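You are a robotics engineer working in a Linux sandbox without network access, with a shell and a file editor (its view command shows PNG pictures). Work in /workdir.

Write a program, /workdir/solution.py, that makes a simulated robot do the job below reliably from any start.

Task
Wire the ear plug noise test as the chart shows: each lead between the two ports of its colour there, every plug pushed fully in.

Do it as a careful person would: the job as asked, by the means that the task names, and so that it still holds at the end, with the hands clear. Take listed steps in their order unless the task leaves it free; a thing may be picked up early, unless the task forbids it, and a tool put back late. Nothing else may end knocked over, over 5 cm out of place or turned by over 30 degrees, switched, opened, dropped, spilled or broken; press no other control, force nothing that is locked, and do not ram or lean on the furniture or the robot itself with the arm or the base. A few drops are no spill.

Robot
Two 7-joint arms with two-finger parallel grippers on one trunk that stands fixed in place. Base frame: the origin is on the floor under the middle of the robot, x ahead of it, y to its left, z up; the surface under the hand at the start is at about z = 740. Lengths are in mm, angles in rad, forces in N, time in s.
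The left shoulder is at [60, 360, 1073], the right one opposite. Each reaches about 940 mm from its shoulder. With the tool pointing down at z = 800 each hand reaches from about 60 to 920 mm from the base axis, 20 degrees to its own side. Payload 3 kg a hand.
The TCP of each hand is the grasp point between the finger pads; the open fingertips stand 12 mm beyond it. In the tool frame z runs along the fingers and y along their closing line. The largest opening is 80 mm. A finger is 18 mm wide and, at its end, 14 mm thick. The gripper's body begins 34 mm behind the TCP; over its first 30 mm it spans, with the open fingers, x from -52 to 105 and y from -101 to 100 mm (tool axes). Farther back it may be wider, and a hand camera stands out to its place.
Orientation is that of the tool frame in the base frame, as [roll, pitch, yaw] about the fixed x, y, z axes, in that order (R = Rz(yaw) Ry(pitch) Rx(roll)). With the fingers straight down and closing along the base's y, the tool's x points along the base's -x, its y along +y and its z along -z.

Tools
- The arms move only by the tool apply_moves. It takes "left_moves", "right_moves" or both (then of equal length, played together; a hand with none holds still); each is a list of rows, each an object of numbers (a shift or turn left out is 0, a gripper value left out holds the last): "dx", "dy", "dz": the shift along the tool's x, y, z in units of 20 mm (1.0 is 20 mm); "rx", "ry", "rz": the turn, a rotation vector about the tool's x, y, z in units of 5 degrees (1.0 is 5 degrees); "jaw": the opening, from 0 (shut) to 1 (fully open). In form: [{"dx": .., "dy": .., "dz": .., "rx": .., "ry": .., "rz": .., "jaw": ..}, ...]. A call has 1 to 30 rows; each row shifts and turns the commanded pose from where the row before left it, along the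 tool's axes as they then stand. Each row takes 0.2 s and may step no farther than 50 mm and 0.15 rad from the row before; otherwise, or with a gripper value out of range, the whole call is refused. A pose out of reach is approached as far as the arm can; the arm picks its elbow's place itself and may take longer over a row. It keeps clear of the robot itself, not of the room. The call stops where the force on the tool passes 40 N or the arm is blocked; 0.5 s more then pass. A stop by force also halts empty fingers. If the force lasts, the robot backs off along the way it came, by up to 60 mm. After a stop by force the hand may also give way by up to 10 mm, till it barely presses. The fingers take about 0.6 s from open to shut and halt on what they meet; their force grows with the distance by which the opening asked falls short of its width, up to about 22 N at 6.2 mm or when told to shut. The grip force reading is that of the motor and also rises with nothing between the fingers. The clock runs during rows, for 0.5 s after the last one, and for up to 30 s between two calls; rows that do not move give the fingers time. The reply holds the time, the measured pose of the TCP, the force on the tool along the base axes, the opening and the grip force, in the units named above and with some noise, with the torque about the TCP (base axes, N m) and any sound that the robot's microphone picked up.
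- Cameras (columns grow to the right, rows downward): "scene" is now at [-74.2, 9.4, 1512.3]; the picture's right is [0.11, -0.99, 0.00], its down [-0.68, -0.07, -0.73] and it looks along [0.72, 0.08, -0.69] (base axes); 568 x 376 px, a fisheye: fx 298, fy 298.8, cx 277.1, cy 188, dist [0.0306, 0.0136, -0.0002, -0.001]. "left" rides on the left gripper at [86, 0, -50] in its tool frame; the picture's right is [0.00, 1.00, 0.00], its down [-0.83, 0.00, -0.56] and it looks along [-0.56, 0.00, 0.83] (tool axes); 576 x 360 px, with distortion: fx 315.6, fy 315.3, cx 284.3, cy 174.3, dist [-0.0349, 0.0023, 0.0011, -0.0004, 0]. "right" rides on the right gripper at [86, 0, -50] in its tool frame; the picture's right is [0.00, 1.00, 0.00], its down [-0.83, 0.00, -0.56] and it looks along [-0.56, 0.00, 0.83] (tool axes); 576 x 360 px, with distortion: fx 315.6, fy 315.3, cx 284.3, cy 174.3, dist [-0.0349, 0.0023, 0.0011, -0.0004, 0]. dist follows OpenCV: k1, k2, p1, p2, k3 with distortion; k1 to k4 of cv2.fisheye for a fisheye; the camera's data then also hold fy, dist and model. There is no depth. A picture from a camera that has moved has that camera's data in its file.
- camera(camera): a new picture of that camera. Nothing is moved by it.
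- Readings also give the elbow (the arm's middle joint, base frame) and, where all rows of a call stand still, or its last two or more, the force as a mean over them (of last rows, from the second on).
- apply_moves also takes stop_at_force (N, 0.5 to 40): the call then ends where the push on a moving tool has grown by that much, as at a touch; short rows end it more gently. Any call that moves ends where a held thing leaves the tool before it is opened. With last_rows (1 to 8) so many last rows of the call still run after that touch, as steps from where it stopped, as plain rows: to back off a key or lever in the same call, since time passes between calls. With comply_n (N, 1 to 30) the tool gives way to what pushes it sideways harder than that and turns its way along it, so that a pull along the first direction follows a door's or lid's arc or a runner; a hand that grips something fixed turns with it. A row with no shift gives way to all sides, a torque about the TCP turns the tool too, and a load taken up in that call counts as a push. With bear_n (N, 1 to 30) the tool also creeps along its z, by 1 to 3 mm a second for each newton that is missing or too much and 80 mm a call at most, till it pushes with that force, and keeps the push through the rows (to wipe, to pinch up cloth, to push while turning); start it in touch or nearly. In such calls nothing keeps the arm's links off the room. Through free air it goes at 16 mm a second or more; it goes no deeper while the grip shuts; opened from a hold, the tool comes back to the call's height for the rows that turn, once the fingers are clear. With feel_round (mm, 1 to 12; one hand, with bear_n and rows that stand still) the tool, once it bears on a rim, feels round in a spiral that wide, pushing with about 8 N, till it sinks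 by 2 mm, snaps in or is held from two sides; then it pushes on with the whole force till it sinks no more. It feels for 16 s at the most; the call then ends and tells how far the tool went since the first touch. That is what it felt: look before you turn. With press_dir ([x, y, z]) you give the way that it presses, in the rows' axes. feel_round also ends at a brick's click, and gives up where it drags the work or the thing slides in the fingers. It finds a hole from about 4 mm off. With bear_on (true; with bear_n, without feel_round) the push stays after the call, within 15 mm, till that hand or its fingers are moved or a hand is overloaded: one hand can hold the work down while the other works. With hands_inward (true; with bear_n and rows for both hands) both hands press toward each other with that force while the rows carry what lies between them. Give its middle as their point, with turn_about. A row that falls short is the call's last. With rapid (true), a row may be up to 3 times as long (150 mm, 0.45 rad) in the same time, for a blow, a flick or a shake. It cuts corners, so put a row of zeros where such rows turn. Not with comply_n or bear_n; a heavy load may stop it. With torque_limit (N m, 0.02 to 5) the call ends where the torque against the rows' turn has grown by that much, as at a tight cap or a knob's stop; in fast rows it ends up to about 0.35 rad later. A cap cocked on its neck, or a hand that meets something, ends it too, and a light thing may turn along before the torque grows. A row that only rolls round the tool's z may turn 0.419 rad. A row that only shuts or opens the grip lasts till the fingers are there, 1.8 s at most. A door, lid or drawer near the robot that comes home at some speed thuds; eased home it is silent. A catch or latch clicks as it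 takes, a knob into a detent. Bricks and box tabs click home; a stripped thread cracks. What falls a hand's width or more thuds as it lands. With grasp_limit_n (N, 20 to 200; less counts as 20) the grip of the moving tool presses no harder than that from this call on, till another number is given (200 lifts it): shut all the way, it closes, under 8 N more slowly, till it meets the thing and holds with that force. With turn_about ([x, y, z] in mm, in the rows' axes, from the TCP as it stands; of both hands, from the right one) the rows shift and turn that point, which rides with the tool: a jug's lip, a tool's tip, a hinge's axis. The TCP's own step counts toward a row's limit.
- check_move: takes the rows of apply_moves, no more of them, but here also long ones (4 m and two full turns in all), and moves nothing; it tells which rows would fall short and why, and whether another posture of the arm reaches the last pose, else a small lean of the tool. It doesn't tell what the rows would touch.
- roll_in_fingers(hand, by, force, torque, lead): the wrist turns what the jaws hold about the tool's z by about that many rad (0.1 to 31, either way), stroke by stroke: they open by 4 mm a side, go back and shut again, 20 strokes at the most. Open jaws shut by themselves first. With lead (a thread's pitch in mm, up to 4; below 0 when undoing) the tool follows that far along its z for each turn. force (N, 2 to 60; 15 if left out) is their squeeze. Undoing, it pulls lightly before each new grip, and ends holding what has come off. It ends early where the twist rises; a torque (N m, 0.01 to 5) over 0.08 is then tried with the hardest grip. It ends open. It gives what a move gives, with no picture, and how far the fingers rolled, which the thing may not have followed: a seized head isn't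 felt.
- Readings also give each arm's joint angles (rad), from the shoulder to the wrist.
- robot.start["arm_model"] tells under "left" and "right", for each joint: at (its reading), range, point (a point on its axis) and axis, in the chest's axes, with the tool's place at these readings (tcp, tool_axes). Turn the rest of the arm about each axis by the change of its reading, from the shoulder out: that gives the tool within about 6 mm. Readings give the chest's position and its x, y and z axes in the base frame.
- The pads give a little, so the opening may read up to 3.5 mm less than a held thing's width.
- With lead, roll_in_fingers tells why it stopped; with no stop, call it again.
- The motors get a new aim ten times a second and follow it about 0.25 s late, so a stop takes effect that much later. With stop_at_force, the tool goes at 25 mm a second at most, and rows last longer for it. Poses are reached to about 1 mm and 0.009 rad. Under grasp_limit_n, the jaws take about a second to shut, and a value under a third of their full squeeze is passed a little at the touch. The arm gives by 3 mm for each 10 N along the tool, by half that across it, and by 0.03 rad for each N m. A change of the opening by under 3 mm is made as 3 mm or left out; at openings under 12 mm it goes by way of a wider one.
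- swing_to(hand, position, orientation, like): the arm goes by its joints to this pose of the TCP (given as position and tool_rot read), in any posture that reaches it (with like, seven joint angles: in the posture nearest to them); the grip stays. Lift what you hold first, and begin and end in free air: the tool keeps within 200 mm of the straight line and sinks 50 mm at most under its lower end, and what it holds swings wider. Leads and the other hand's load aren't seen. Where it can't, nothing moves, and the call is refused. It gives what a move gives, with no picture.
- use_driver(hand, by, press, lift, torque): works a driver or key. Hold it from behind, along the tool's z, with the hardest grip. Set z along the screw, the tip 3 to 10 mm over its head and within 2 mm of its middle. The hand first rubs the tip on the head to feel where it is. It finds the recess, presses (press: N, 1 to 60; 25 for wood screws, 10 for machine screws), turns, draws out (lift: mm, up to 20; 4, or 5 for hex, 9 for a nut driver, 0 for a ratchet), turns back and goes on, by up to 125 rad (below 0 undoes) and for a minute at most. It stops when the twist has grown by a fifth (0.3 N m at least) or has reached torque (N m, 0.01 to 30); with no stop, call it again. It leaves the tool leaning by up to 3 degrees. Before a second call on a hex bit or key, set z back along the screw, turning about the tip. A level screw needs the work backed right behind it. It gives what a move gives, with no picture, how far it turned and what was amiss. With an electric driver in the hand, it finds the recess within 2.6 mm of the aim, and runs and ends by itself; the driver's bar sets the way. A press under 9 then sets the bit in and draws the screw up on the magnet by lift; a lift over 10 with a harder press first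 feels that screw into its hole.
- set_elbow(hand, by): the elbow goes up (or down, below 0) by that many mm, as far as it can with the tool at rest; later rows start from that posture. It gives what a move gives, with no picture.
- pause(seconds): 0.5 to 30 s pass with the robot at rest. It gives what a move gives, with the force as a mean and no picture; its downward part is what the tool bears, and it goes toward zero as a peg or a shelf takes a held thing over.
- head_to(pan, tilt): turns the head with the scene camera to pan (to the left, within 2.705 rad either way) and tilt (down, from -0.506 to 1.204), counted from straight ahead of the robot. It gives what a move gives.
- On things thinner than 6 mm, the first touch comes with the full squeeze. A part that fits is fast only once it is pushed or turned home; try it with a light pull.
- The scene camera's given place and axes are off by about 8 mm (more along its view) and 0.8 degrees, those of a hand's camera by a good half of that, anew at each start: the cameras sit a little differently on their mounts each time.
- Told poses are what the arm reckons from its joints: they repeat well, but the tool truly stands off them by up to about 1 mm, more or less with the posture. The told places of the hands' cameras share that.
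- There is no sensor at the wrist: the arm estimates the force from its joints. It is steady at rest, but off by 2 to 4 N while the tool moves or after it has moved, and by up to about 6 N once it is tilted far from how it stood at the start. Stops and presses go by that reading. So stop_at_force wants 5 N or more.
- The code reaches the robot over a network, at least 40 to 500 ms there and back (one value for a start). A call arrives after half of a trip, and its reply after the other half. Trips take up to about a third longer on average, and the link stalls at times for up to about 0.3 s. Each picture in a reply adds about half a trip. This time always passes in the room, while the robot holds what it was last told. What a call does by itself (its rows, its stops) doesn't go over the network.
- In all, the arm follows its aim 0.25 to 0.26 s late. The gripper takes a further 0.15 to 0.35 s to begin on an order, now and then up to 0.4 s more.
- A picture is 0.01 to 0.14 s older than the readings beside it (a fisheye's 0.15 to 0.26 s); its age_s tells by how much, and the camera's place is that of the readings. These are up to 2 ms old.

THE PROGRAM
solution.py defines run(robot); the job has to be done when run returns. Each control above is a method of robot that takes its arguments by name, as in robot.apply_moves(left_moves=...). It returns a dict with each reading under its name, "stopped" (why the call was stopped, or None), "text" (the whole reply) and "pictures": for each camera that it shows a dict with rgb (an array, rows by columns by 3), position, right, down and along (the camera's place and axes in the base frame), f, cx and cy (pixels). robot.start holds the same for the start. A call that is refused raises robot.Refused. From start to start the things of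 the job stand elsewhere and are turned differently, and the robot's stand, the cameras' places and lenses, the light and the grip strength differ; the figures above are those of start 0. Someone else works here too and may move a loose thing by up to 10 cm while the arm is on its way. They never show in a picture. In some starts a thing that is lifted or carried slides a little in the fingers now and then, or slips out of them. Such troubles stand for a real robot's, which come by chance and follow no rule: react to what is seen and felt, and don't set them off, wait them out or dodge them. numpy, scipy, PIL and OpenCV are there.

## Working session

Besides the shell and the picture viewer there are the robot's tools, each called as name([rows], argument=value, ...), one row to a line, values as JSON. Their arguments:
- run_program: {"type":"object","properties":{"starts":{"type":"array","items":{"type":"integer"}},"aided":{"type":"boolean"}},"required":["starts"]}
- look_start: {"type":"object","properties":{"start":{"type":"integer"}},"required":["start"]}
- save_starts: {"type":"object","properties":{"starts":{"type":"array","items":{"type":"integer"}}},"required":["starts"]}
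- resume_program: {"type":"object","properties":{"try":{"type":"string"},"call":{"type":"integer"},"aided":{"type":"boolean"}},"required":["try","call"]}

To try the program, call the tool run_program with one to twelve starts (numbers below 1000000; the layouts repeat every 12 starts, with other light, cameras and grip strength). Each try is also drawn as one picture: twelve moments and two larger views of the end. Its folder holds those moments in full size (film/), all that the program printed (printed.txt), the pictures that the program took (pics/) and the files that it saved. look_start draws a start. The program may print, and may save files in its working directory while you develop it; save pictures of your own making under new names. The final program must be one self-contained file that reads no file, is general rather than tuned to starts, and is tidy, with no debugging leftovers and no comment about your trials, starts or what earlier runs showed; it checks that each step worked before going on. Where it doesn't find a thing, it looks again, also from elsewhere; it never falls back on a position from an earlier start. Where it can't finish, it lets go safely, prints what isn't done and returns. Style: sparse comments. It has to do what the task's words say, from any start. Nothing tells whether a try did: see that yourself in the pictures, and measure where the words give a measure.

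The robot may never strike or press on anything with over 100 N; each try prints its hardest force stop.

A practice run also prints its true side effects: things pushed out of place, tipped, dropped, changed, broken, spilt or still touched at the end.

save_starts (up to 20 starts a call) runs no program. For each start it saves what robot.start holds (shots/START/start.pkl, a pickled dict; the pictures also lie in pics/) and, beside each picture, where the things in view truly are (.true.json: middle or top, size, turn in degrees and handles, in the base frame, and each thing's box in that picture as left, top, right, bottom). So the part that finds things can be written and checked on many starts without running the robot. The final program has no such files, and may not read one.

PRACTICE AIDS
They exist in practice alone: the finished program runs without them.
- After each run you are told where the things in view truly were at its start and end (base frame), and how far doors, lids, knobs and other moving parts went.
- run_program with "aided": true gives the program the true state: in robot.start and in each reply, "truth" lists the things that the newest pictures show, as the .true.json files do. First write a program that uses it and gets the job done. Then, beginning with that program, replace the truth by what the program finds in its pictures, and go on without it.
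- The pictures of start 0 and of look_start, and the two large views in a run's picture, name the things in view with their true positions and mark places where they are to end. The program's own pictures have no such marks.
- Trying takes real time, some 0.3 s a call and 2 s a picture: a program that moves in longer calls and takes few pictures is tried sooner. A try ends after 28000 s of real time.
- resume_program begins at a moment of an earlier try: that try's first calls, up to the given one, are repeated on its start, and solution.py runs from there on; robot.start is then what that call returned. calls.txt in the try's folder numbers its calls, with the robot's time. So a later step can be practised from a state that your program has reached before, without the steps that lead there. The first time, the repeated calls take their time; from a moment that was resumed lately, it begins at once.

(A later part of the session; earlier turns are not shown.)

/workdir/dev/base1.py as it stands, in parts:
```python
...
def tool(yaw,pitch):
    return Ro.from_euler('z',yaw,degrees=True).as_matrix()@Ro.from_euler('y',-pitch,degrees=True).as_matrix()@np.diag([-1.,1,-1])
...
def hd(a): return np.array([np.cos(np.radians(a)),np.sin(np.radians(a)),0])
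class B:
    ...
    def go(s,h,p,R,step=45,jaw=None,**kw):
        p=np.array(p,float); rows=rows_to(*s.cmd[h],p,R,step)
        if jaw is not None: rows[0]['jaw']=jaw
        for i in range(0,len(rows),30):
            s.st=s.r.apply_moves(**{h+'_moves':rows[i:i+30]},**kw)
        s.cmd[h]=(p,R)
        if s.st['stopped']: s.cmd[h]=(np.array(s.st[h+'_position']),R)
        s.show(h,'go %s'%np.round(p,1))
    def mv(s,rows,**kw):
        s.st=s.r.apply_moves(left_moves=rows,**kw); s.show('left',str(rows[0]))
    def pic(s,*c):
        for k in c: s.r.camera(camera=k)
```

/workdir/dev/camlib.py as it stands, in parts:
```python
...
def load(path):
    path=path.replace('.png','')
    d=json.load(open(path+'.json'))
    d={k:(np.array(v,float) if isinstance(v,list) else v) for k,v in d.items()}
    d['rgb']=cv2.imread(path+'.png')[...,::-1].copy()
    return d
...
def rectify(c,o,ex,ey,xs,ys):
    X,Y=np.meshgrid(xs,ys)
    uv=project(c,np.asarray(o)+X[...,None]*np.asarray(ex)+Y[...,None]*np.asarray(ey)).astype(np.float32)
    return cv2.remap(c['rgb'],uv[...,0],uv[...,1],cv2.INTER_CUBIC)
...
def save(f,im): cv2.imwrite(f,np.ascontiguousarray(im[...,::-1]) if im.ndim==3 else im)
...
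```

View /workdir/dev/m1.png

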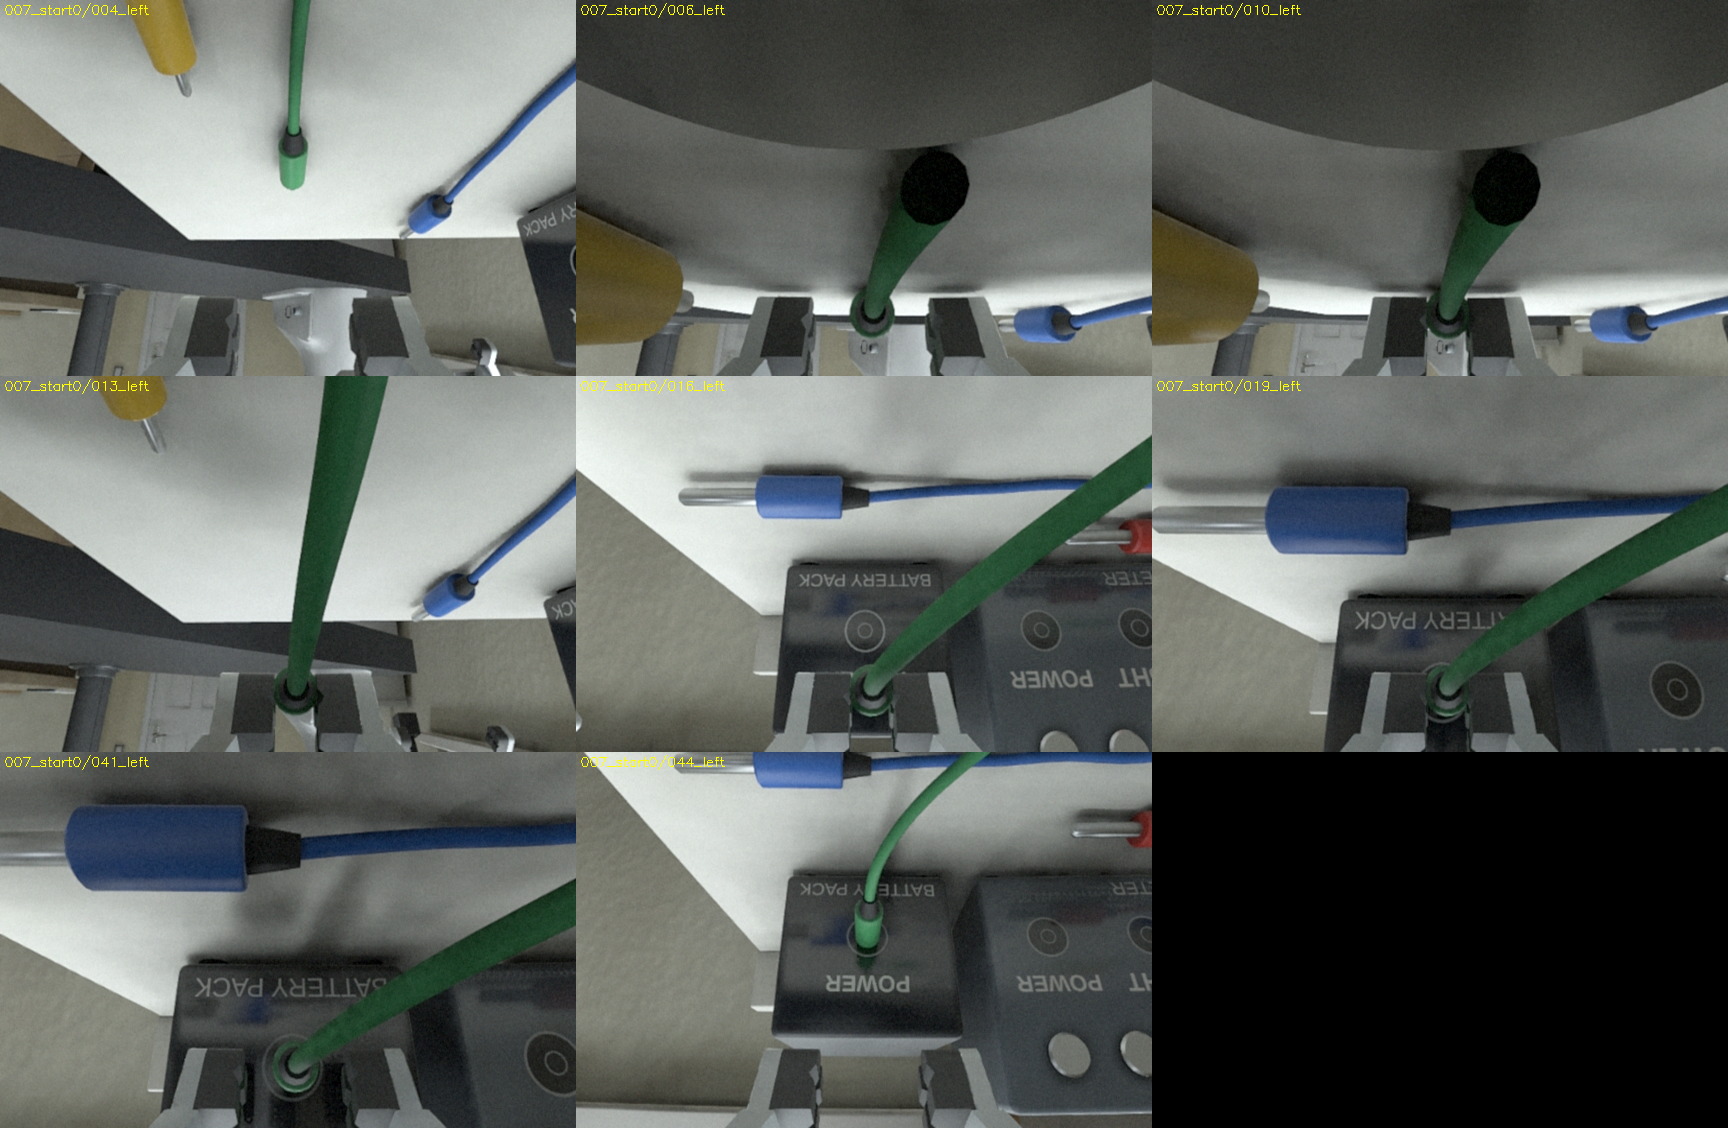

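View /workdir/dev/m2.png

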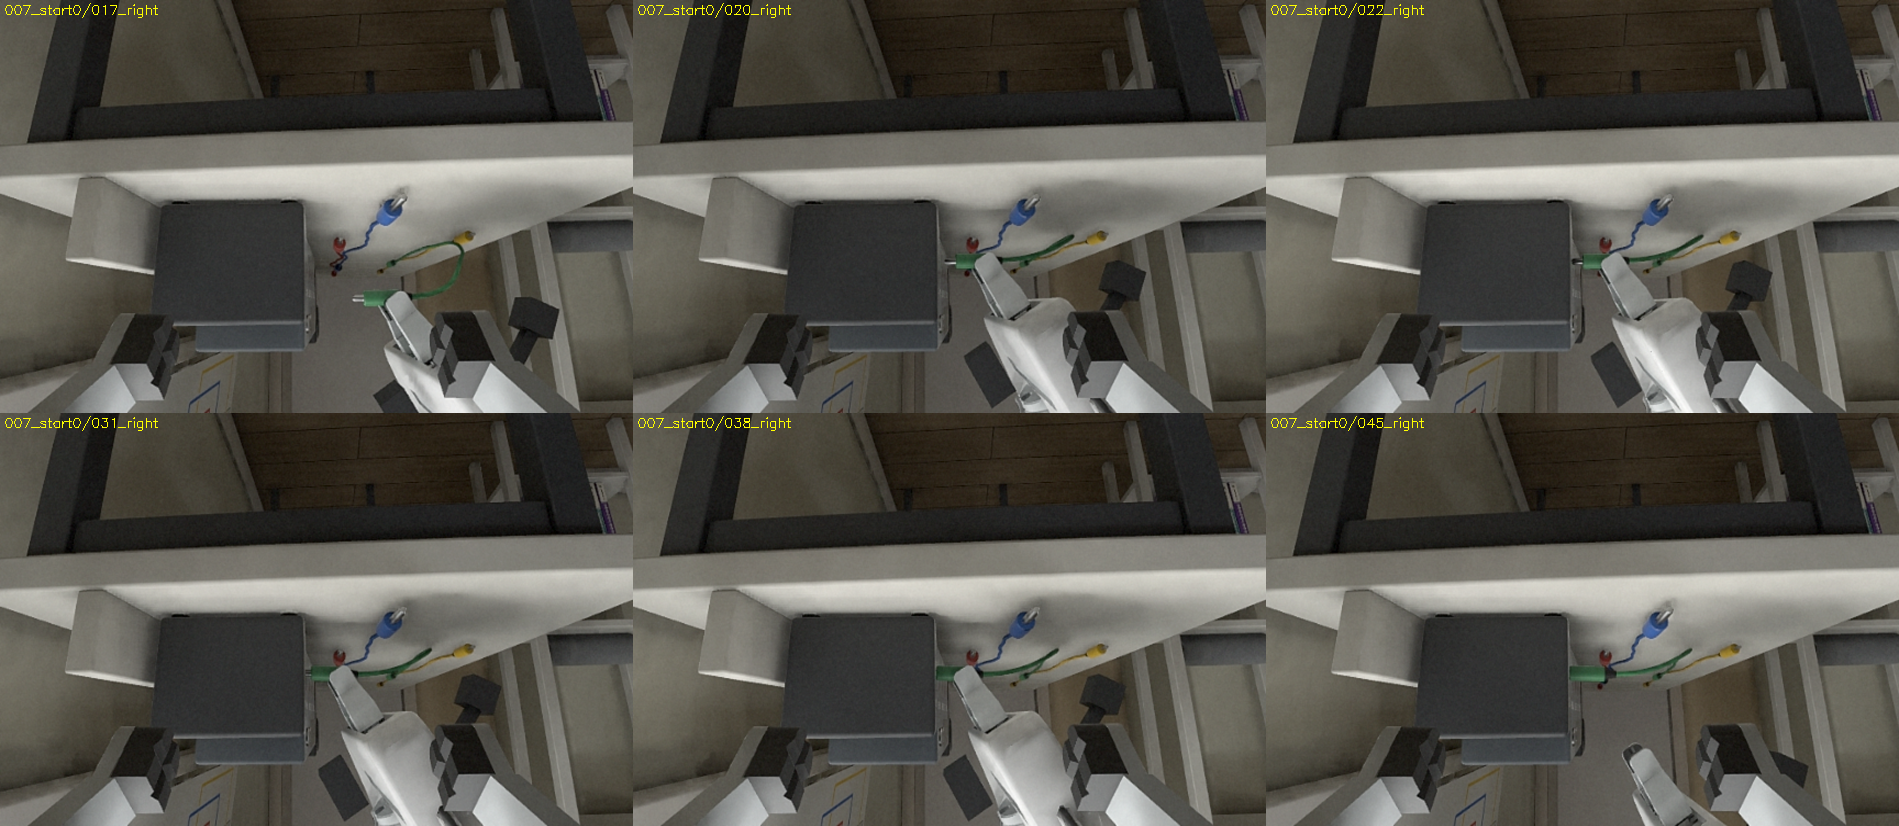

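```bash
cd /workdir; cp dev/base1.py solution.py; cat >> solution.py <<'E'
def run(robot):
    b=B(robot); b.show=lambda *a:None
    T={t['name']:t for t in robot.start['truth']}
    m=np.array(T['level meter']['centre']); m[2]=0
    def P(a,c,z): return m+a*u+c*n+[0,0,z]
    b.go('right',[300,-450,1150],tool(0,0))
    b.go('left',[400,350,1150],tool(0,0))
    robot.head_to(pan=0.2,tilt=0.8); b.pic('scene')
    for a,c,z,yaw,pit in [(-130,210,1020,-45,-8),(80,210,1020,-45,-8),(290,210,1020,-45,-8),(60,170,1010,-45,45),(330,150,860,-45,25),(200,150,860,-45,25),(100,150,860,-10,25),(0,170,860,-45,25),(-100,150,860,-80,25),(-170,150,860,-45,25)]:
        b.go('left',P(a,c,z),tool(yaw,pit)); b.pic('left')
E
```

```text
(no output)
```

run_program(starts=[0,1,2,3,4,5,6,7,8,9,10,11], aided=true)

```text
start 0: the program ran to its end; ended at 33 s after 24 calls; force stops 0; side effects: none; picture: runs/008_start0/film.png
truly, at the start (base frame, mm): yellow lead middle [608.0, 286.0, 743.0]; yellow plug middle [785.0, 436.0, 746.0], turned -47.0 degrees; yellow plug middle [431.0, 136.0, 746.0], turned 126.0 degrees; blue lead middle [584.0, 114.0, 743.0]; blue plug middle [767.0, 268.0, 747.0], turned 130.0 degrees; blue plug middle [404.0, -45.0, 747.0], turned -49.0 degrees; red lead middle [714.0, 208.0, 743.0]; red plug middle [885.0, 376.0, 747.0], turned 134.0 degrees; red plug middle [542.0, 40.0, 747.0], turned -45.0 degrees; green lead middle [569.0, 220.0, 743.0]; green plug middle [738.0, 377.0, 746.0], turned -47.0 degrees; green plug middle [400.0, 65.0, 746.0], turned 132.0 degrees; battery pack middle [511.0, -115.0, 784.0], turned -138.0 degrees; level meter middle [638.0, 6.0, 799.0], turned -135.0 degrees; wiring chart middle [771.0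, -34.0, 934.0], turned -136.0 degrees
truly, at the end (base frame, mm): blue lead middle [584.0, 114.0, 743.0]; blue plug middle [404.0, -45.0, 747.0], turned -49.0 degrees; red lead middle [714.0, 208.0, 743.0]; red plug middle [542.0, 40.0, 747.0], turned -45.0 degrees; battery pack middle [511.0, -115.0, 784.0], turned -138.0 degrees; level meter middle [638.0, 6.0, 799.0], turned -135.0 degrees; wiring chart middle [771.0, -34.0, 934.0], turned -136.0 degrees; test ear block middle [788.0, 146.0, 787.0], turned -135.0 degrees

start 1: the program ran to its end; ended at 29 s after 24 calls; force stops 0; side effects: none; picture: runs/008_start1/film.png
truly, at the start (base frame, mm): yellow lead middle [709.0, 293.0, 743.0]; yellow plug middle [827.0, 492.0, 746.0], turned -24.0 degrees; yellow plug middle [597.0, 91.0, 746.0], turned -31.0 degrees; blue lead middle [603.0, 168.0, 744.0]; blue plug middle [814.0, 282.0, 747.0], turned -67.0 degrees; blue plug middle [410.0, 28.0, 747.0], turned 128.0 degrees; red lead middle [702.0, 249.0, 744.0]; red plug middle [890.0, 398.0, 747.0], turned 126.0 degrees; red plug middle [537.0, 76.0, 747.0], turned -38.0 degrees; green lead middle [604.0, 272.0, 743.0]; green plug middle [721.0, 462.0, 746.0], turned 159.0 degrees; green plug middle [444.0, 109.0, 746.0], turned 125.0 degrees; battery pack middle [527.0, -82.0, 784.0], turned -139.0 degrees; level meter middle [674.0, 41.0, 799.0], turned -135.0 degrees; wiring chart middle [752.0, -48.0, 934.0], turned -134.0 degrees
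truly, at the end (base frame, mm): yellow lead middle [709.0, 293.0, 743.0]; yellow plug middle [597.0, 91.0, 746.0], turned -31.0 degrees; blue lead middle [603.0, 168.0, 744.0]; blue plug middle [410.0, 28.0, 747.0], turned 128.0 degrees; red lead middle [702.0, 249.0, 744.0]; red plug middle [537.0, 76.0, 747.0], turned -38.0 degrees; battery pack middle [527.0, -82.0, 784.0], turned -139.0 degrees; level meter middle [674.0, 41.0, 799.0], turned -135.0 degrees; wiring chart middle [752.0, -48.0, 934.0], turned -134.0 degrees; test ear block middle [796.0, 189.0, 787.0], turned -134.0 degrees

start 2: the program ran to its end; ended at 25 s after 24 calls; force stops 0; side effects: none; picture: runs/008_start2/film.png
truly, at the start (base frame, mm): yellow lead middle [641.0, 246.0, 743.0]; yellow plug middle [818.0, 395.0, 746.0], turned -41.0 degrees; yellow plug middle [466.0, 95.0, 746.0], turned -40.0 degrees; blue lead middle [639.0, 127.0, 744.0]; blue plug middle [828.0, 274.0, 747.0], turned 130.0 degrees; blue plug middle [459.0, -28.0, 747.0], turned -47.0 degrees; red lead middle [725.0, 227.0, 743.0]; red plug middle [890.0, 401.0, 747.0], turned 137.0 degrees; red plug middle [563.0, 50.0, 747.0], turned -45.0 degrees; green lead middle [553.0, 197.0, 744.0]; green plug middle [735.0, 338.0, 746.0], turned -52.0 degrees; green plug middle [376.0, 50.0, 746.0], turned 129.0 degrees; wiring chart middle [844.0, -23.0, 934.0], turned -135.0 degrees; battery pack middle [561.0, -117.0, 784.0], turned -124.0 degrees; level meter middle [697.0, 9.0, 799.0], turned -134.0 degrees
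truly, at the end (base frame, mm): blue lead middle [639.0, 127.0, 744.0]; blue plug middle [828.0, 274.0, 747.0], turned 130.0 degrees; blue plug middle [459.0, -28.0, 747.0], turned -47.0 degrees; red lead middle [725.0, 227.0, 743.0]; red plug middle [563.0, 50.0, 747.0], turned -45.0 degrees; green lead middle [553.0, 197.0, 744.0]; green plug middle [376.0, 50.0, 746.0], turned 129.0 degrees; battery pack middle [561.0, -117.0, 784.0], turned -124.0 degrees; level meter middle [697.0, 9.0, 799.0], turned -134.0 degrees; wiring chart middle [844.0, -23.0, 934.0], turned -135.0 degrees; test ear block middle [854.0, 149.0, 787.0], turned -130.0 degrees

start 3: the program ran to its end; ended at 37 s after 24 calls; force stops 0; side effects: none; picture: runs/008_start3/film.png
truly, at the start (base frame, mm): yellow lead middle [638.0, 269.0, 743.0]; yellow plug middle [800.0, 435.0, 746.0], turned -41.0 degrees; yellow plug middle [475.0, 103.0, 746.0], turned 131.0 degrees; blue lead middle [618.0, 67.0, 743.0]; blue plug middle [787.0, 237.0, 747.0], turned 135.0 degrees; blue plug middle [450.0, -104.0, 747.0], turned -44.0 degrees; red lead middle [631.0, 188.0, 743.0]; red plug middle [795.0, 363.0, 747.0], turned 135.0 degrees; red plug middle [467.0, 12.0, 747.0], turned -40.0 degrees; green lead middle [548.0, 144.0, 743.0]; green plug middle [710.0, 308.0, 746.0], turned -44.0 degrees; wiring chart middle [808.0, -58.0, 934.0], turned -135.0 degrees; level meter middle [664.0, -25.0, 799.0], turned -141.0 degrees; battery pack middle [544.0, -162.0, 784.0], turned -135.0 degrees; test ear block middle [810.0, 110.0, 787.0], turned -139.0 degrees
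truly, at the end (base frame, mm): blue lead middle [618.0, 67.0, 743.0]; blue plug middle [787.0, 237.0, 747.0], turned 135.0 degrees; blue plug middle [450.0, -104.0, 747.0], turned -44.0 degrees; red lead middle [631.0, 188.0, 743.0]; red plug middle [467.0, 12.0, 747.0], turned -40.0 degrees; green lead middle [548.0, 144.0, 743.0]; green plug middle [385.0, -18.0, 746.0], turned 134.0 degrees; battery pack middle [544.0, -162.0, 784.0], turned -135.0 degrees; level meter middle [664.0, -25.0, 799.0], turned -141.0 degrees; wiring chart middle [808.0, -58.0, 934.0], turned -135.0 degrees; test ear block middle [810.0, 110.0, 787.0], turned -139.0 degrees

start 4: the program ran to its end; ended at 26 s after 24 calls; force stops 0; side effects: none; picture: runs/008_start4/film.png
truly, at the start (base frame, mm): yellow lead middle [621.0, 268.0, 743.0]; yellow plug middle [804.0, 410.0, 746.0], turned -49.0 degrees; yellow plug middle [438.0, 125.0, 746.0], turned 123.0 degrees; blue lead middle [673.0, 108.0, 743.0]; blue plug middle [842.0, 278.0, 747.0], turned 135.0 degrees; blue plug middle [506.0, -64.0, 747.0], turned -44.0 degrees; red lead middle [645.0, 159.0, 743.0]; red plug middle [817.0, 326.0, 747.0], turned 132.0 degrees; red plug middle [473.0, -9.0, 747.0], turned -42.0 degrees; green lead middle [566.0, 159.0, 743.0]; green plug middle [733.0, 317.0, 746.0], turned -46.0 degrees; green plug middle [398.0, 2.0, 746.0], turned 133.0 degrees; battery pack middle [579.0, -126.0, 784.0], turned -135.0 degrees; level meter middle [693.0, 16.0, 799.0], turned -141.0 degrees
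truly, at the end (base frame, mm): yellow lead middle [621.0, 268.0, 743.0]; blue lead middle [673.0, 108.0, 743.0]; blue plug middle [506.0, -64.0, 747.0], turned -44.0 degrees; red lead middle [645.0, 159.0, 743.0]; red plug middle [473.0, -9.0, 747.0], turned -42.0 degrees; green lead middle [566.0, 159.0, 743.0]; green plug middle [398.0, 2.0, 746.0], turned 133.0 degrees; battery pack middle [579.0, -126.0, 784.0], turned -135.0 degrees; level meter middle [693.0, 16.0, 799.0], turned -141.0 degrees; test ear block middle [844.0, 151.0, 787.0], turned -134.0 degrees; wiring chart middle [883.0, 10.0, 934.0], turned -134.0 degrees

start 5: the program ran to its end; ended at 29 s after 24 calls; force stops 0; side effects: none; picture: runs/008_start5/film.png
truly, at the start (base frame, mm): yellow lead middle [578.0, 261.0, 743.0]; yellow plug middle [754.0, 411.0, 746.0], turned -51.0 degrees; yellow plug middle [416.0, 95.0, 746.0], turned 134.0 degrees; blue lead middle [620.0, 146.0, 743.0]; blue plug middle [792.0, 312.0, 747.0], turned 134.0 degrees; blue plug middle [448.0, -23.0, 747.0], turned -45.0 degrees; red lead middle [550.0, 137.0, 743.0]; red plug middle [715.0, 312.0, 747.0], turned 133.0 degrees; red plug middle [386.0, -37.0, 747.0], turned -20.0 degrees; green lead middle [466.0, 190.0, 743.0]; green plug middle [617.0, 363.0, 746.0], turned -41.0 degrees; green plug middle [318.0, 14.0, 746.0], turned 140.0 degrees; battery pack middle [497.0, -120.0, 784.0], turned -130.0 degrees; level meter middle [638.0, 5.0, 799.0], turned -135.0 degrees; wiring chart middle [775.0, -24.0, 934.0], turned -135.0 degrees
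truly, at the end (base frame, mm): blue lead middle [620.0, 146.0, 743.0]; blue plug middle [448.0, -23.0, 747.0], turned -45.0 degrees; red lead middle [550.0, 137.0, 743.0]; red plug middle [386.0, -37.0, 747.0], turned -20.0 degrees; green lead middle [466.0, 190.0, 743.0]; green plug middle [318.0, 14.0, 746.0], turned 140.0 degrees; battery pack middle [497.0, -120.0, 784.0], turned -130.0 degrees; level meter middle [638.0, 5.0, 799.0], turned -135.0 degrees; wiring chart middle [775.0, -24.0, 934.0], turned -135.0 degrees; test ear block middle [774.0, 152.0, 787.0], turned -139.0 degrees

start 6: the program ran to its end; ended at 32 s after 24 calls; force stops 0; side effects: none; picture: runs/008_start6/film.png
truly, at the start (base frame, mm): yellow lead middle [681.0, 269.0, 743.0]; yellow plug middle [832.0, 445.0, 746.0], turned -42.0 degrees; yellow plug middle [533.0, 91.0, 746.0], turned 135.0 degrees; blue lead middle [684.0, 117.0, 743.0]; blue plug middle [850.0, 290.0, 747.0], turned 126.0 degrees; blue plug middle [518.0, -56.0, 748.0], turned -34.0 degrees; red lead middle [658.0, 167.0, 743.0]; red plug middle [834.0, 329.0, 747.0], turned 130.0 degrees; red plug middle [482.0, 4.0, 747.0], turned -37.0 degrees; green lead middle [615.0, 154.0, 747.0]; green plug middle [642.0, 99.0, 746.0], turned -55.0 degrees; green plug middle [467.0, 33.0, 746.0], turned -40.0 degrees; battery pack middle [579.0, -127.0, 784.0], turned -135.0 degrees; level meter middle [709.0, 5.0, 799.0], turned -135.0 degrees
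truly, at the end (base frame, mm): yellow plug middle [533.0, 91.0, 746.0], turned 135.0 degrees; blue lead middle [684.0, 117.0, 743.0]; blue plug middle [518.0, -56.0, 748.0], turned -34.0 degrees; red lead middle [658.0, 167.0, 743.0]; red plug middle [482.0, 4.0, 747.0], turned -37.0 degrees; green lead middle [615.0, 154.0, 747.0]; green plug middle [642.0, 99.0, 746.0], turned -55.0 degrees; green plug middle [467.0, 33.0, 746.0], turned -40.0 degrees; battery pack middle [579.0, -127.0, 784.0], turned -135.0 degrees; level meter middle [709.0, 5.0, 799.0], turned -135.0 degrees; wiring chart middle [844.0, -23.0, 934.0], turned -135.0 degrees; test ear block middle [858.0, 146.0, 787.0], turned -135.0 degrees

start 7: the program ran to its end; ended at 30 s after 24 calls; force stops 0; side effects: none; picture: runs/008_start7/film.png
truly, at the start (base frame, mm): yellow lead middle [585.0, 152.0, 743.0]; yellow plug middle [754.0, 311.0, 746.0], turned -44.0 degrees; yellow plug middle [416.0, -7.0, 746.0], turned 129.0 degrees; blue lead middle [634.0, 40.0, 743.0]; blue plug middle [808.0, 206.0, 747.0], turned 133.0 degrees; blue plug middle [462.0, -127.0, 747.0], turned -46.0 degrees; red lead middle [689.0, 122.0, 743.0]; red plug middle [857.0, 293.0, 747.0], turned 134.0 degrees; red plug middle [522.0, -50.0, 747.0], turned -41.0 degrees; green lead middle [595.0, 86.0, 743.0]; green plug middle [761.0, 244.0, 746.0], turned -46.0 degrees; green plug middle [427.0, -71.0, 746.0], turned 133.0 degrees; wiring chart middle [844.0, -94.0, 934.0], turned -135.0 degrees; battery pack middle [559.0, -191.0, 784.0], turned -144.0 degrees; level meter middle [709.0, -65.0, 799.0], turned -135.0 degrees
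truly, at the end (base frame, mm): yellow lead middle [585.0, 152.0, 743.0]; yellow plug middle [416.0, -7.0, 746.0], turned 129.0 degrees; blue lead middle [634.0, 40.0, 743.0]; blue plug middle [808.0, 206.0, 747.0], turned 133.0 degrees; blue plug middle [462.0, -127.0, 747.0], turned -46.0 degrees; red lead middle [689.0, 122.0, 743.0]; red plug middle [522.0, -50.0, 747.0], turned -41.0 degrees; green lead middle [595.0, 86.0, 743.0]; green plug middle [427.0, -71.0, 746.0], turned 133.0 degrees; battery pack middle [559.0, -191.0, 784.0], turned -144.0 degrees; level meter middle [709.0, -65.0, 799.0], turned -135.0 degrees; wiring chart middle [844.0, -94.0, 934.0], turned -135.0 degrees; test ear block middle [842.0, 88.0, 787.0], turned -128.0 degrees

start 8: the program ran to its end; ended at 31 s after 24 calls; force stops 0; side effects: none; picture: runs/008_start8/film.png
truly, at the start (base frame, mm): yellow lead middle [622.0, 189.0, 743.0]; yellow plug middle [782.0, 357.0, 746.0], turned -41.0 degrees; blue lead middle [645.0, 61.0, 743.0]; blue plug middle [822.0, 223.0, 747.0], turned 132.0 degrees; blue plug middle [470.0, -103.0, 747.0], turned -47.0 degrees; red lead middle [746.0, 122.0, 743.0]; red plug middle [905.0, 302.0, 747.0], turned 137.0 degrees; red plug middle [588.0, -59.0, 747.0], turned -38.0 degrees; green lead middle [666.0, 171.0, 743.0]; green plug middle [828.0, 334.0, 746.0], turned -44.0 degrees; green plug middle [504.0, 9.0, 746.0], turned 134.0 degrees; battery pack middle [568.0, -201.0, 784.0], turned -143.0 degrees; level meter middle [709.0, -65.0, 799.0], turned -135.0 degrees; wiring chart middle [844.0, -94.0, 934.0], turned -135.0 degrees
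truly, at the end (base frame, mm): yellow lead middle [622.0, 189.0, 743.0]; yellow plug middle [462.0, 21.0, 746.0], turned 132.0 degrees; blue lead middle [645.0, 61.0, 743.0]; blue plug middle [822.0, 223.0, 747.0], turned 132.0 degrees; blue plug middle [470.0, -103.0, 747.0], turned -47.0 degrees; red lead middle [746.0, 122.0, 743.0]; red plug middle [905.0, 302.0, 747.0], turned 137.0 degrees; red plug middle [588.0, -59.0, 747.0], turned -38.0 degrees; green plug middle [504.0, 9.0, 746.0], turned 134.0 degrees; battery pack middle [568.0, -201.0, 784.0], turned -143.0 degrees; level meter middle [709.0, -65.0, 799.0], turned -135.0 degrees; wiring chart middle [844.0, -94.0, 934.0], turned -135.0 degrees; test ear block middle [838.0, 78.0, 787.0], turned -136.0 degrees

start 9: the program ran to its end; ended at 31 s after 24 calls; force stops 0; side effects: none; picture: runs/008_start9/film.png
truly, at the start (base frame, mm): yellow lead middle [492.0, 218.0, 743.0]; yellow plug middle [656.0, 381.0, 746.0], turned -42.0 degrees; yellow plug middle [327.0, 55.0, 746.0], turned 130.0 degrees; blue lead middle [583.0, 110.0, 743.0]; blue plug middle [765.0, 266.0, 747.0], turned 130.0 degrees; blue plug middle [403.0, -49.0, 747.0], turned -48.0 degrees; red lead middle [544.0, 129.0, 743.0]; red plug middle [722.0, 290.0, 747.0], turned 130.0 degrees; red plug middle [366.0, -31.0, 747.0], turned -45.0 degrees; green lead middle [597.0, 246.0, 743.0]; green plug middle [752.0, 416.0, 746.0], turned -42.0 degrees; green plug middle [442.0, 77.0, 746.0], turned 137.0 degrees; battery pack middle [490.0, -106.0, 784.0], turned -135.0 degrees; level meter middle [620.0, 20.0, 799.0], turned -138.0 degrees; wiring chart middle [755.0, -35.0, 934.0], turned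 -135.0 degrees
truly, at the end (base frame, mm): yellow lead middle [492.0, 218.0, 743.0]; yellow plug middle [327.0, 55.0, 746.0], turned 130.0 degrees; blue lead middle [583.0, 110.0, 743.0]; blue plug middle [403.0, -49.0, 747.0], turned -48.0 degrees; red lead middle [544.0, 129.0, 743.0]; red plug middle [366.0, -31.0, 747.0], turned -45.0 degrees; green lead middle [597.0, 246.0, 743.0]; green plug middle [442.0, 77.0, 746.0], turned 137.0 degrees; battery pack middle [490.0, -106.0, 784.0], turned -135.0 degrees; level meter middle [620.0, 20.0, 799.0], turned -138.0 degrees; wiring chart middle [755.0, -35.0, 934.0], turned -135.0 degrees; test ear block middle [788.0, 146.0, 787.0], turned -135.0 degrees

start 10: the program ran to its end; ended at 28 s after 24 calls; force stops 0; side effects: none; picture: runs/008_start10/film.png
truly, at the start (base frame, mm): yellow lead middle [678.0, 253.0, 743.0]; yellow plug middle [871.0, 381.0, 746.0], turned -55.0 degrees; yellow plug middle [485.0, 124.0, 746.0], turned 119.0 degrees; blue lead middle [655.0, 104.0, 743.0]; blue plug middle [812.0, 285.0, 747.0], turned 139.0 degrees; blue plug middle [499.0, -79.0, 747.0], turned -40.0 degrees; red lead middle [599.0, 118.0, 743.0]; red plug middle [772.0, 284.0, 747.0], turned 129.0 degrees; red plug middle [438.0, -60.0, 747.0], turned -42.0 degrees; green lead middle [543.0, 181.0, 743.0]; green plug middle [720.0, 327.0, 746.0], turned -50.0 degrees; green plug middle [365.0, 35.0, 746.0], turned 129.0 degrees; battery pack middle [548.0, -151.0, 784.0], turned -135.0 degrees; level meter middle [665.0, -8.0, 799.0], turned -130.0 degrees; wiring chart middle [808.0, -58.0, 934.0], turned -135.0 degrees
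truly, at the end (base frame, mm): blue lead middle [655.0, 104.0, 743.0]; blue plug middle [499.0, -79.0, 747.0], turned -40.0 degrees; red lead middle [599.0, 118.0, 743.0]; red plug middle [438.0, -60.0, 747.0], turned -42.0 degrees; green lead middle [543.0, 181.0, 743.0]; green plug middle [365.0, 35.0, 746.0], turned 129.0 degrees; battery pack middle [548.0, -151.0, 784.0], turned -135.0 degrees; level meter middle [665.0, -8.0, 799.0], turned -130.0 degrees; wiring chart middle [808.0, -58.0, 934.0], turned -135.0 degrees; test ear block middle [808.0, 136.0, 787.0], turned -137.0 degrees

start 11: the program ran to its end; ended at 24 s after 24 calls; force stops 0; side effects: none; picture: runs/008_start11/film.png
truly, at the start (base frame, mm): yellow lead middle [684.0, 219.0, 743.0]; yellow plug middle [861.0, 370.0, 746.0], turned -46.0 degrees; yellow plug middle [508.0, 68.0, 746.0], turned 125.0 degrees; blue lead middle [639.0, 38.0, 743.0]; blue plug middle [839.0, 170.0, 747.0], turned -60.0 degrees; blue plug middle [453.0, -113.0, 747.0], turned 132.0 degrees; red lead middle [727.0, 147.0, 743.0]; red plug middle [913.0, 299.0, 747.0], turned 125.0 degrees; red plug middle [542.0, -6.0, 747.0], turned -34.0 degrees; green lead middle [581.0, 96.0, 743.0]; green plug middle [755.0, 246.0, 746.0], turned -49.0 degrees; green plug middle [407.0, -53.0, 746.0], turned 130.0 degrees; battery pack middle [558.0, -183.0, 784.0], turned -133.0 degrees; level meter middle [697.0, -52.0, 799.0], turned -129.0 degrees; wiring chart middle [854.0, -87.0, 934.0], turned -135.0 degrees; test ear block middle [839.0, 87.0, 787.0], turned -139.0 degrees
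truly, at the end (base frame, mm): blue lead middle [639.0, 38.0, 743.0]; blue plug middle [453.0, -113.0, 747.0], turned 132.0 degrees; red lead middle [727.0, 147.0, 743.0]; red plug middle [913.0, 299.0, 747.0], turned 125.0 degrees; red plug middle [542.0, -6.0, 747.0], turned -34.0 degrees; green lead middle [581.0, 96.0, 743.0]; green plug middle [407.0, -53.0, 746.0], turned 130.0 degrees; battery pack middle [558.0, -183.0, 784.0], turned -133.0 degrees; level meter middle [697.0, -52.0, 799.0], turned -129.0 degrees; wiring chart middle [854.0, -87.0, 934.0], turned -135.0 degrees; test ear block middle [839.0, 87.0, 787.0], turned -139.0 degrees
```

```bash
cd /workdir; cat > dev/top12.py <<'E'
import sys,glob,json; sys.path.insert(0,'dev')
from camlib import *
u=np.array([1,1,0])/2**.5; n=np.array([-1,1,0])/2**.5
tops=[];charts=[]
for s in range(12):
    fs=sorted(glob.glob('runs/008_start%d/pics/*_left.png'%s))[1:]
    m=[t for t in json.load(open('shots/%d/pics/000_scene.true.json'%s))['things'] if t['name']=='level meter'][0]['centre']
    o=np.array([m[0],m[1],744.])
    xs=np.arange(520,-340,-1.); ys=np.arange(0,380,1.)
    acc=0;w=0
    for f,a in zip(fs[:3],[-130,80,290]):
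        c=load(f); im=rectify(c,o,u,n,xs,ys).astype(float)
        ww=((im.sum(2)>0)*np.exp(-((xs-a)/60)**2))[...,None]+1e-30
        acc=acc+im*ww; w=w+ww
    im=np.clip(255*(acc/w/255)**.8,0,255).astype(np.uint8)
    cv2.putText(im,str(s),(5,30),0,1,(255,0,0),2); tops.append(im)
    charts.append(cv2.resize(load(fs[3])['rgb'][::-1,::-1],None,fx=.8,fy=.8))
save('dev/m1.png',np.vstack([np.hstack(tops[i:i+2]) for i in range(0,12,2)]))
save('dev/m2.png',np.vstack([np.hstack(charts[i:i+4]) for i in range(0,12,4)]))
E
python3 dev/top12.py
```

```text
(no output)
```

View /workdir/dev/m1.png

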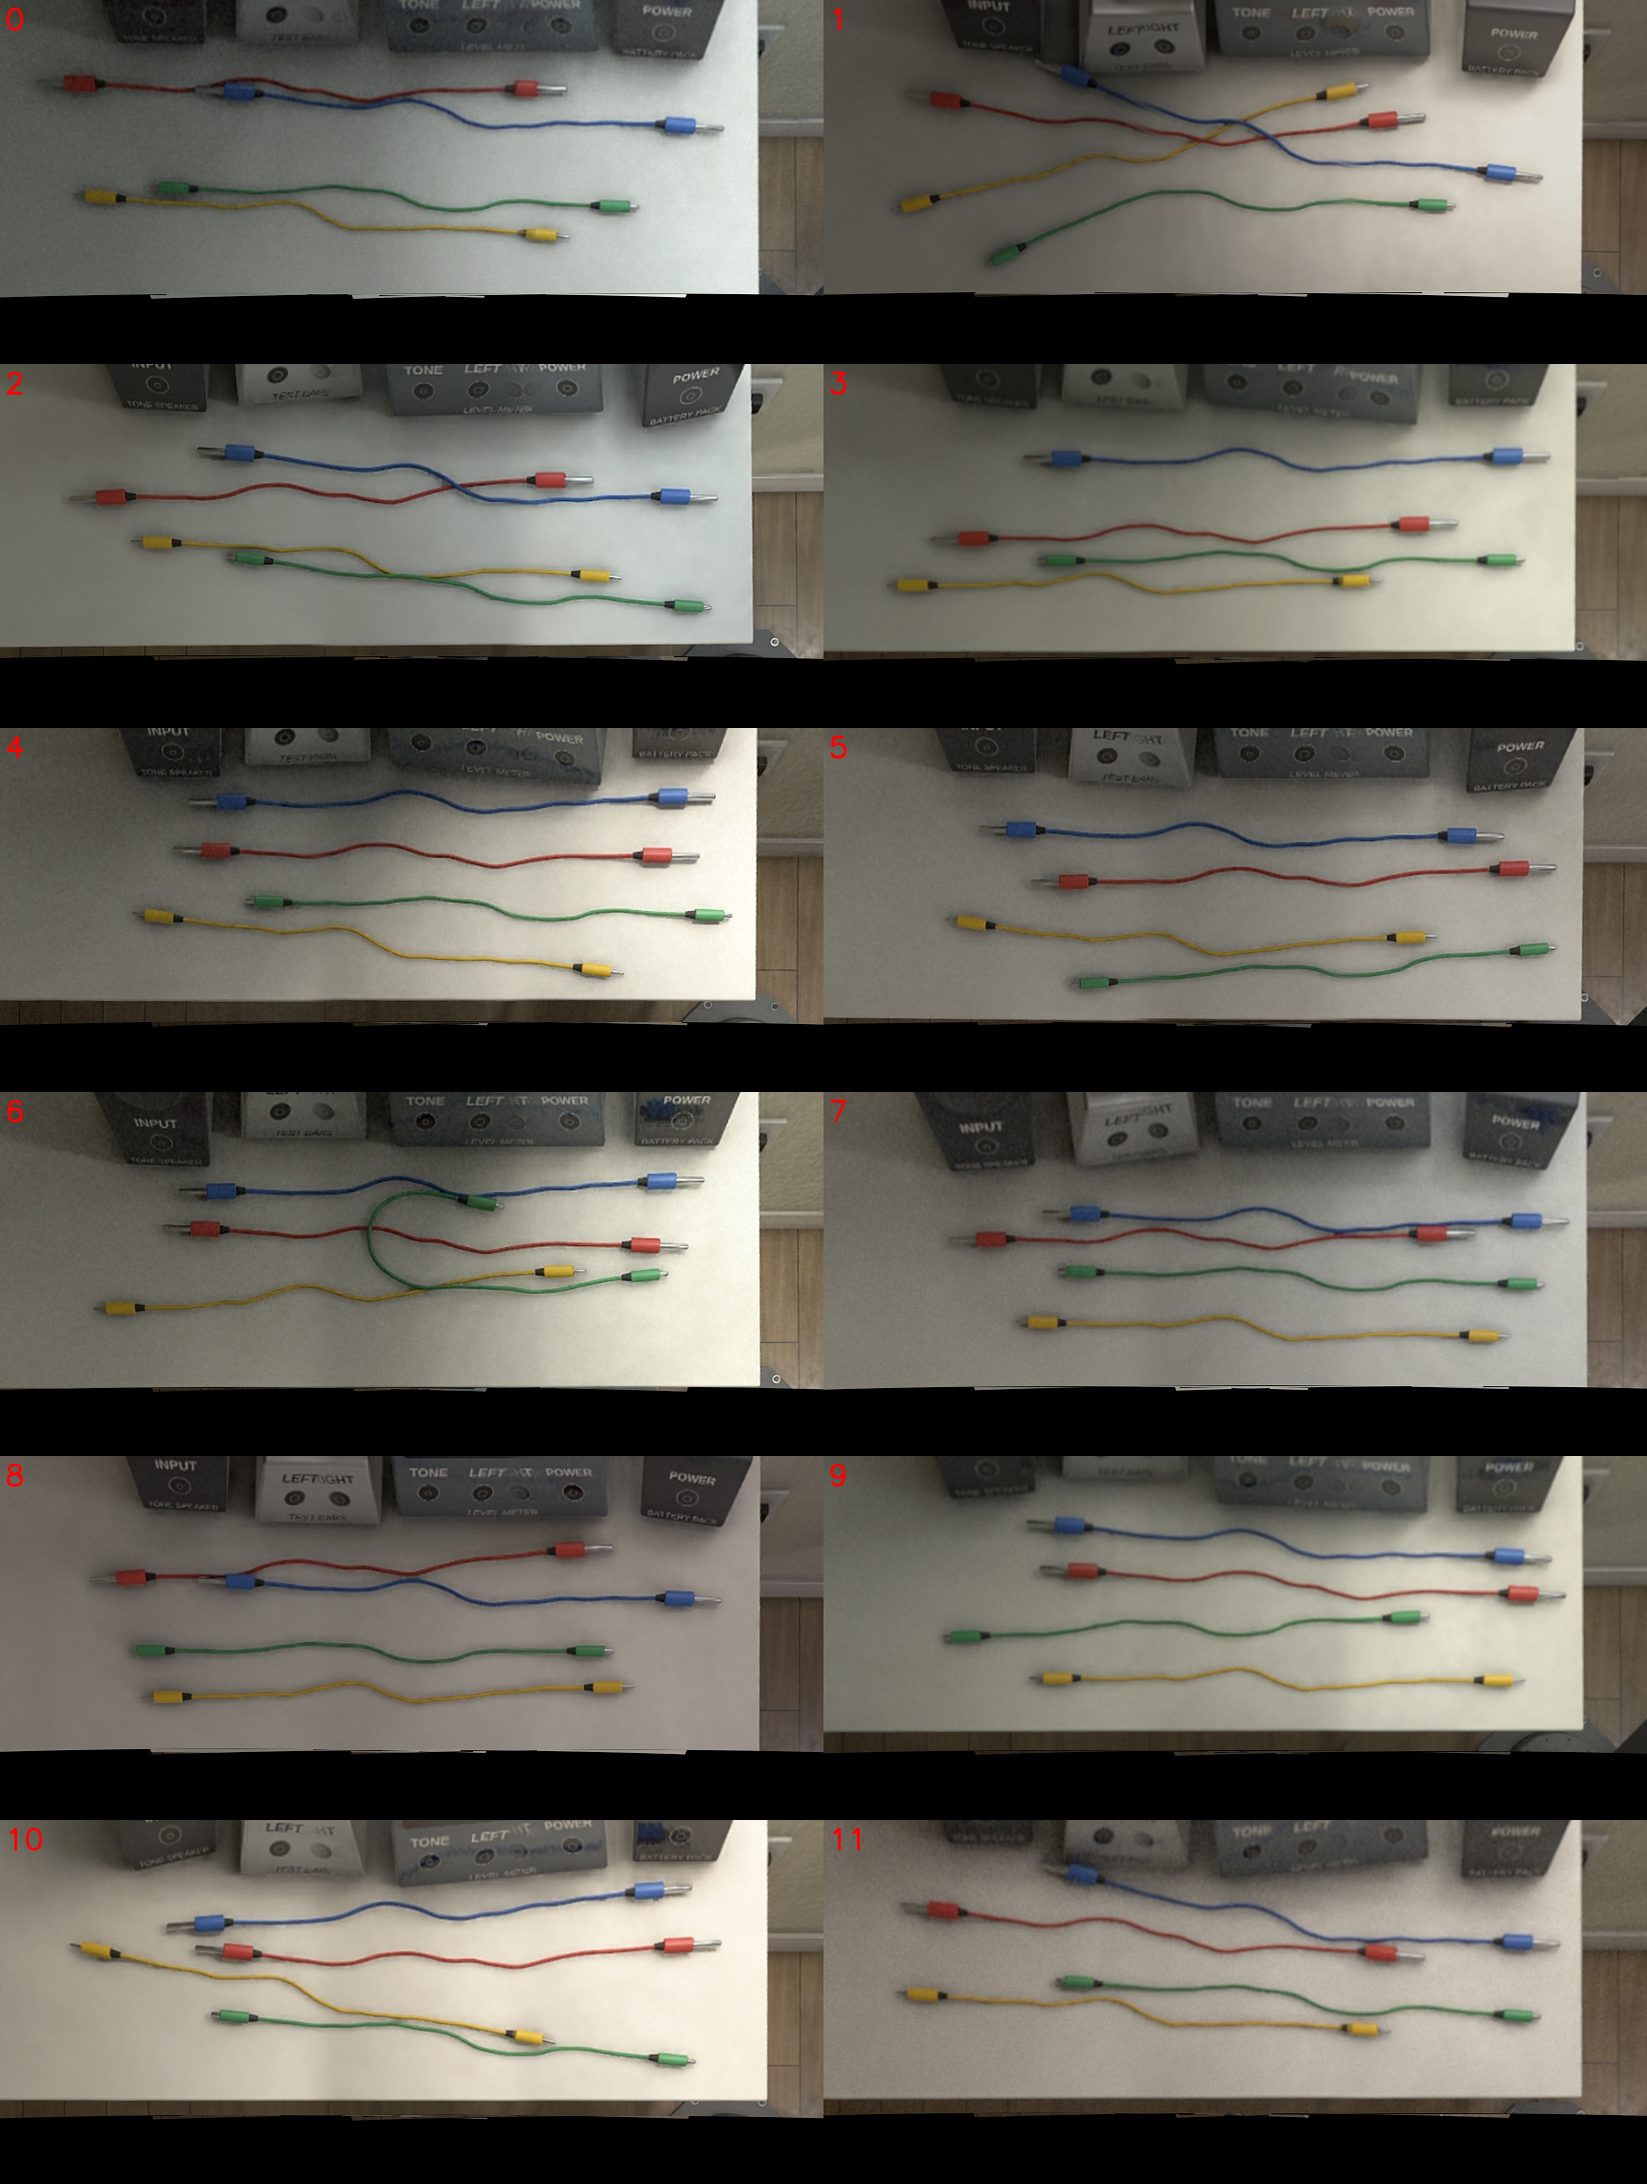

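View /workdir/dev/m2.png

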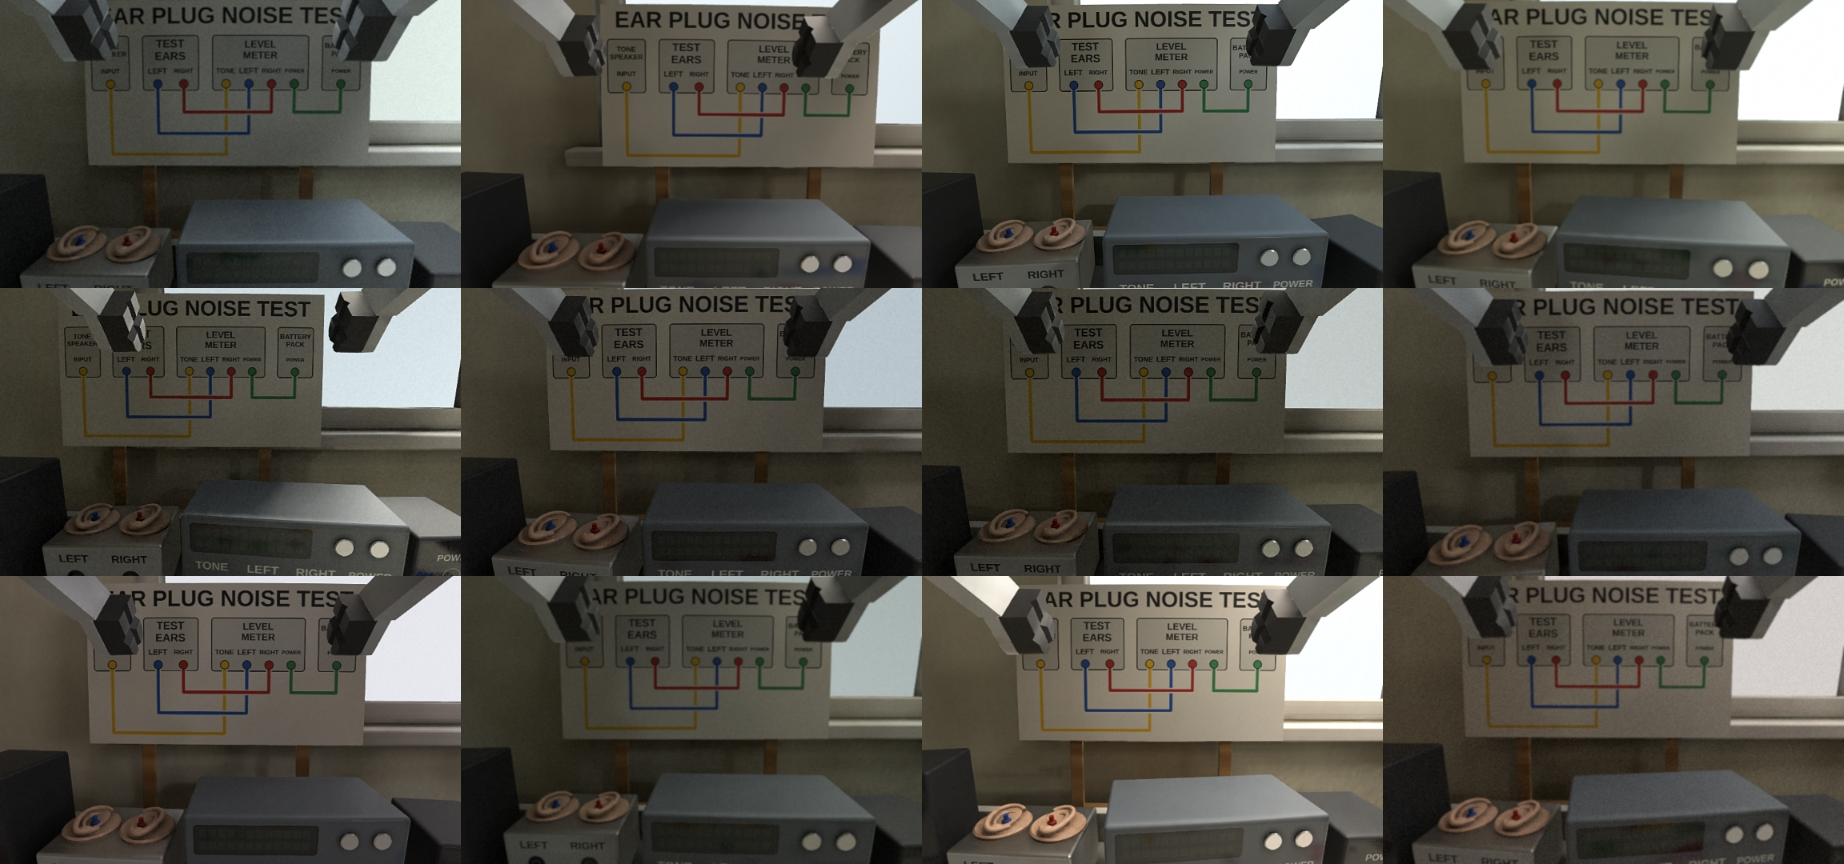

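```bash
cd /workdir; cp dev/base1.py solution.py; cat >> solution.py <<'E'
def run(robot):
    b=B(robot); TH=31
    b.go('right',[330,-200,830],tool(42,40))
    def port(c,yaw,a,d): return np.array([c[0],c[1],781.])+hd(yaw+180)*a+hd(yaw-90)*d, yaw+90
    def pick(c,a,back):
        g=np.array([c[0],c[1],755.5])-back*hd(a)
        b.go('left',g+60*up-20*hd(a),tool(a,TH),jaw=0.35)
        b.go('left',g,tool(a,TH),step=10,stop_at_force=8)
        b.mv([dict(jaw=0.)])
        b.go('left',g+60*up,tool(a,TH))
    def insert(P,reach,pin,dz,offs):
        p,a=P; t=p+dz*up-hd(a)*reach
        b.go('left',t-60*hd(a)+30*up,tool(a,TH)); b.pic('left','right')
        for oy,oz in offs:
            o=hd(a+90)*oy+oz*up
            b.go('left',t-5*hd(a)+o,tool(a,TH))
            b.go('left',t+7*hd(a)+o,tool(a,TH),step=1,stop_at_force=6)
            d=(np.array(b.st['left_position'])-t)@hd(a); print('   OFFSET',oy,oz,'depth',round(d,1),'true off',np.round([(np.array(b.st['left_position'])-t)@hd(a+90),b.st['left_position'][2]-t[2]],1))
            if d>4: break
        b.pic('right')
        for d in np.arange(8,pin+14,3):
            b.go('left',t+o+d*hd(a),tool(a,TH),step=1,stop_at_force=15)
            print('   depth',round((np.array(b.st['left_position'])-t)@hd(a),1),round(np.array(b.st['left_contact_force'])@hd(a),1))
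            if 'heard' in b.st: break
        b.pic('right')
        b.mv([dict(jaw=0.35)])
        b.go('left',t-20*hd(a)+60*up,tool(a,TH)); b.pic('left','right')
    pick((467,12),-130,21)
    insert(port((664,-25),-141,-26,51.8),56,30,8,[(5,0),(4,0),(3,0),(2,0),(1,0),(0,0)])
    b.go('left',[600,200,900],tool(-45,TH))
    pick((795,363),45,21)
    insert(port((810,110),-139,-30,50),56,30,8,[(0,5),(0,4),(0,3),(0,2),(0,1),(0,0)])
E
```

```text
(no output)
```

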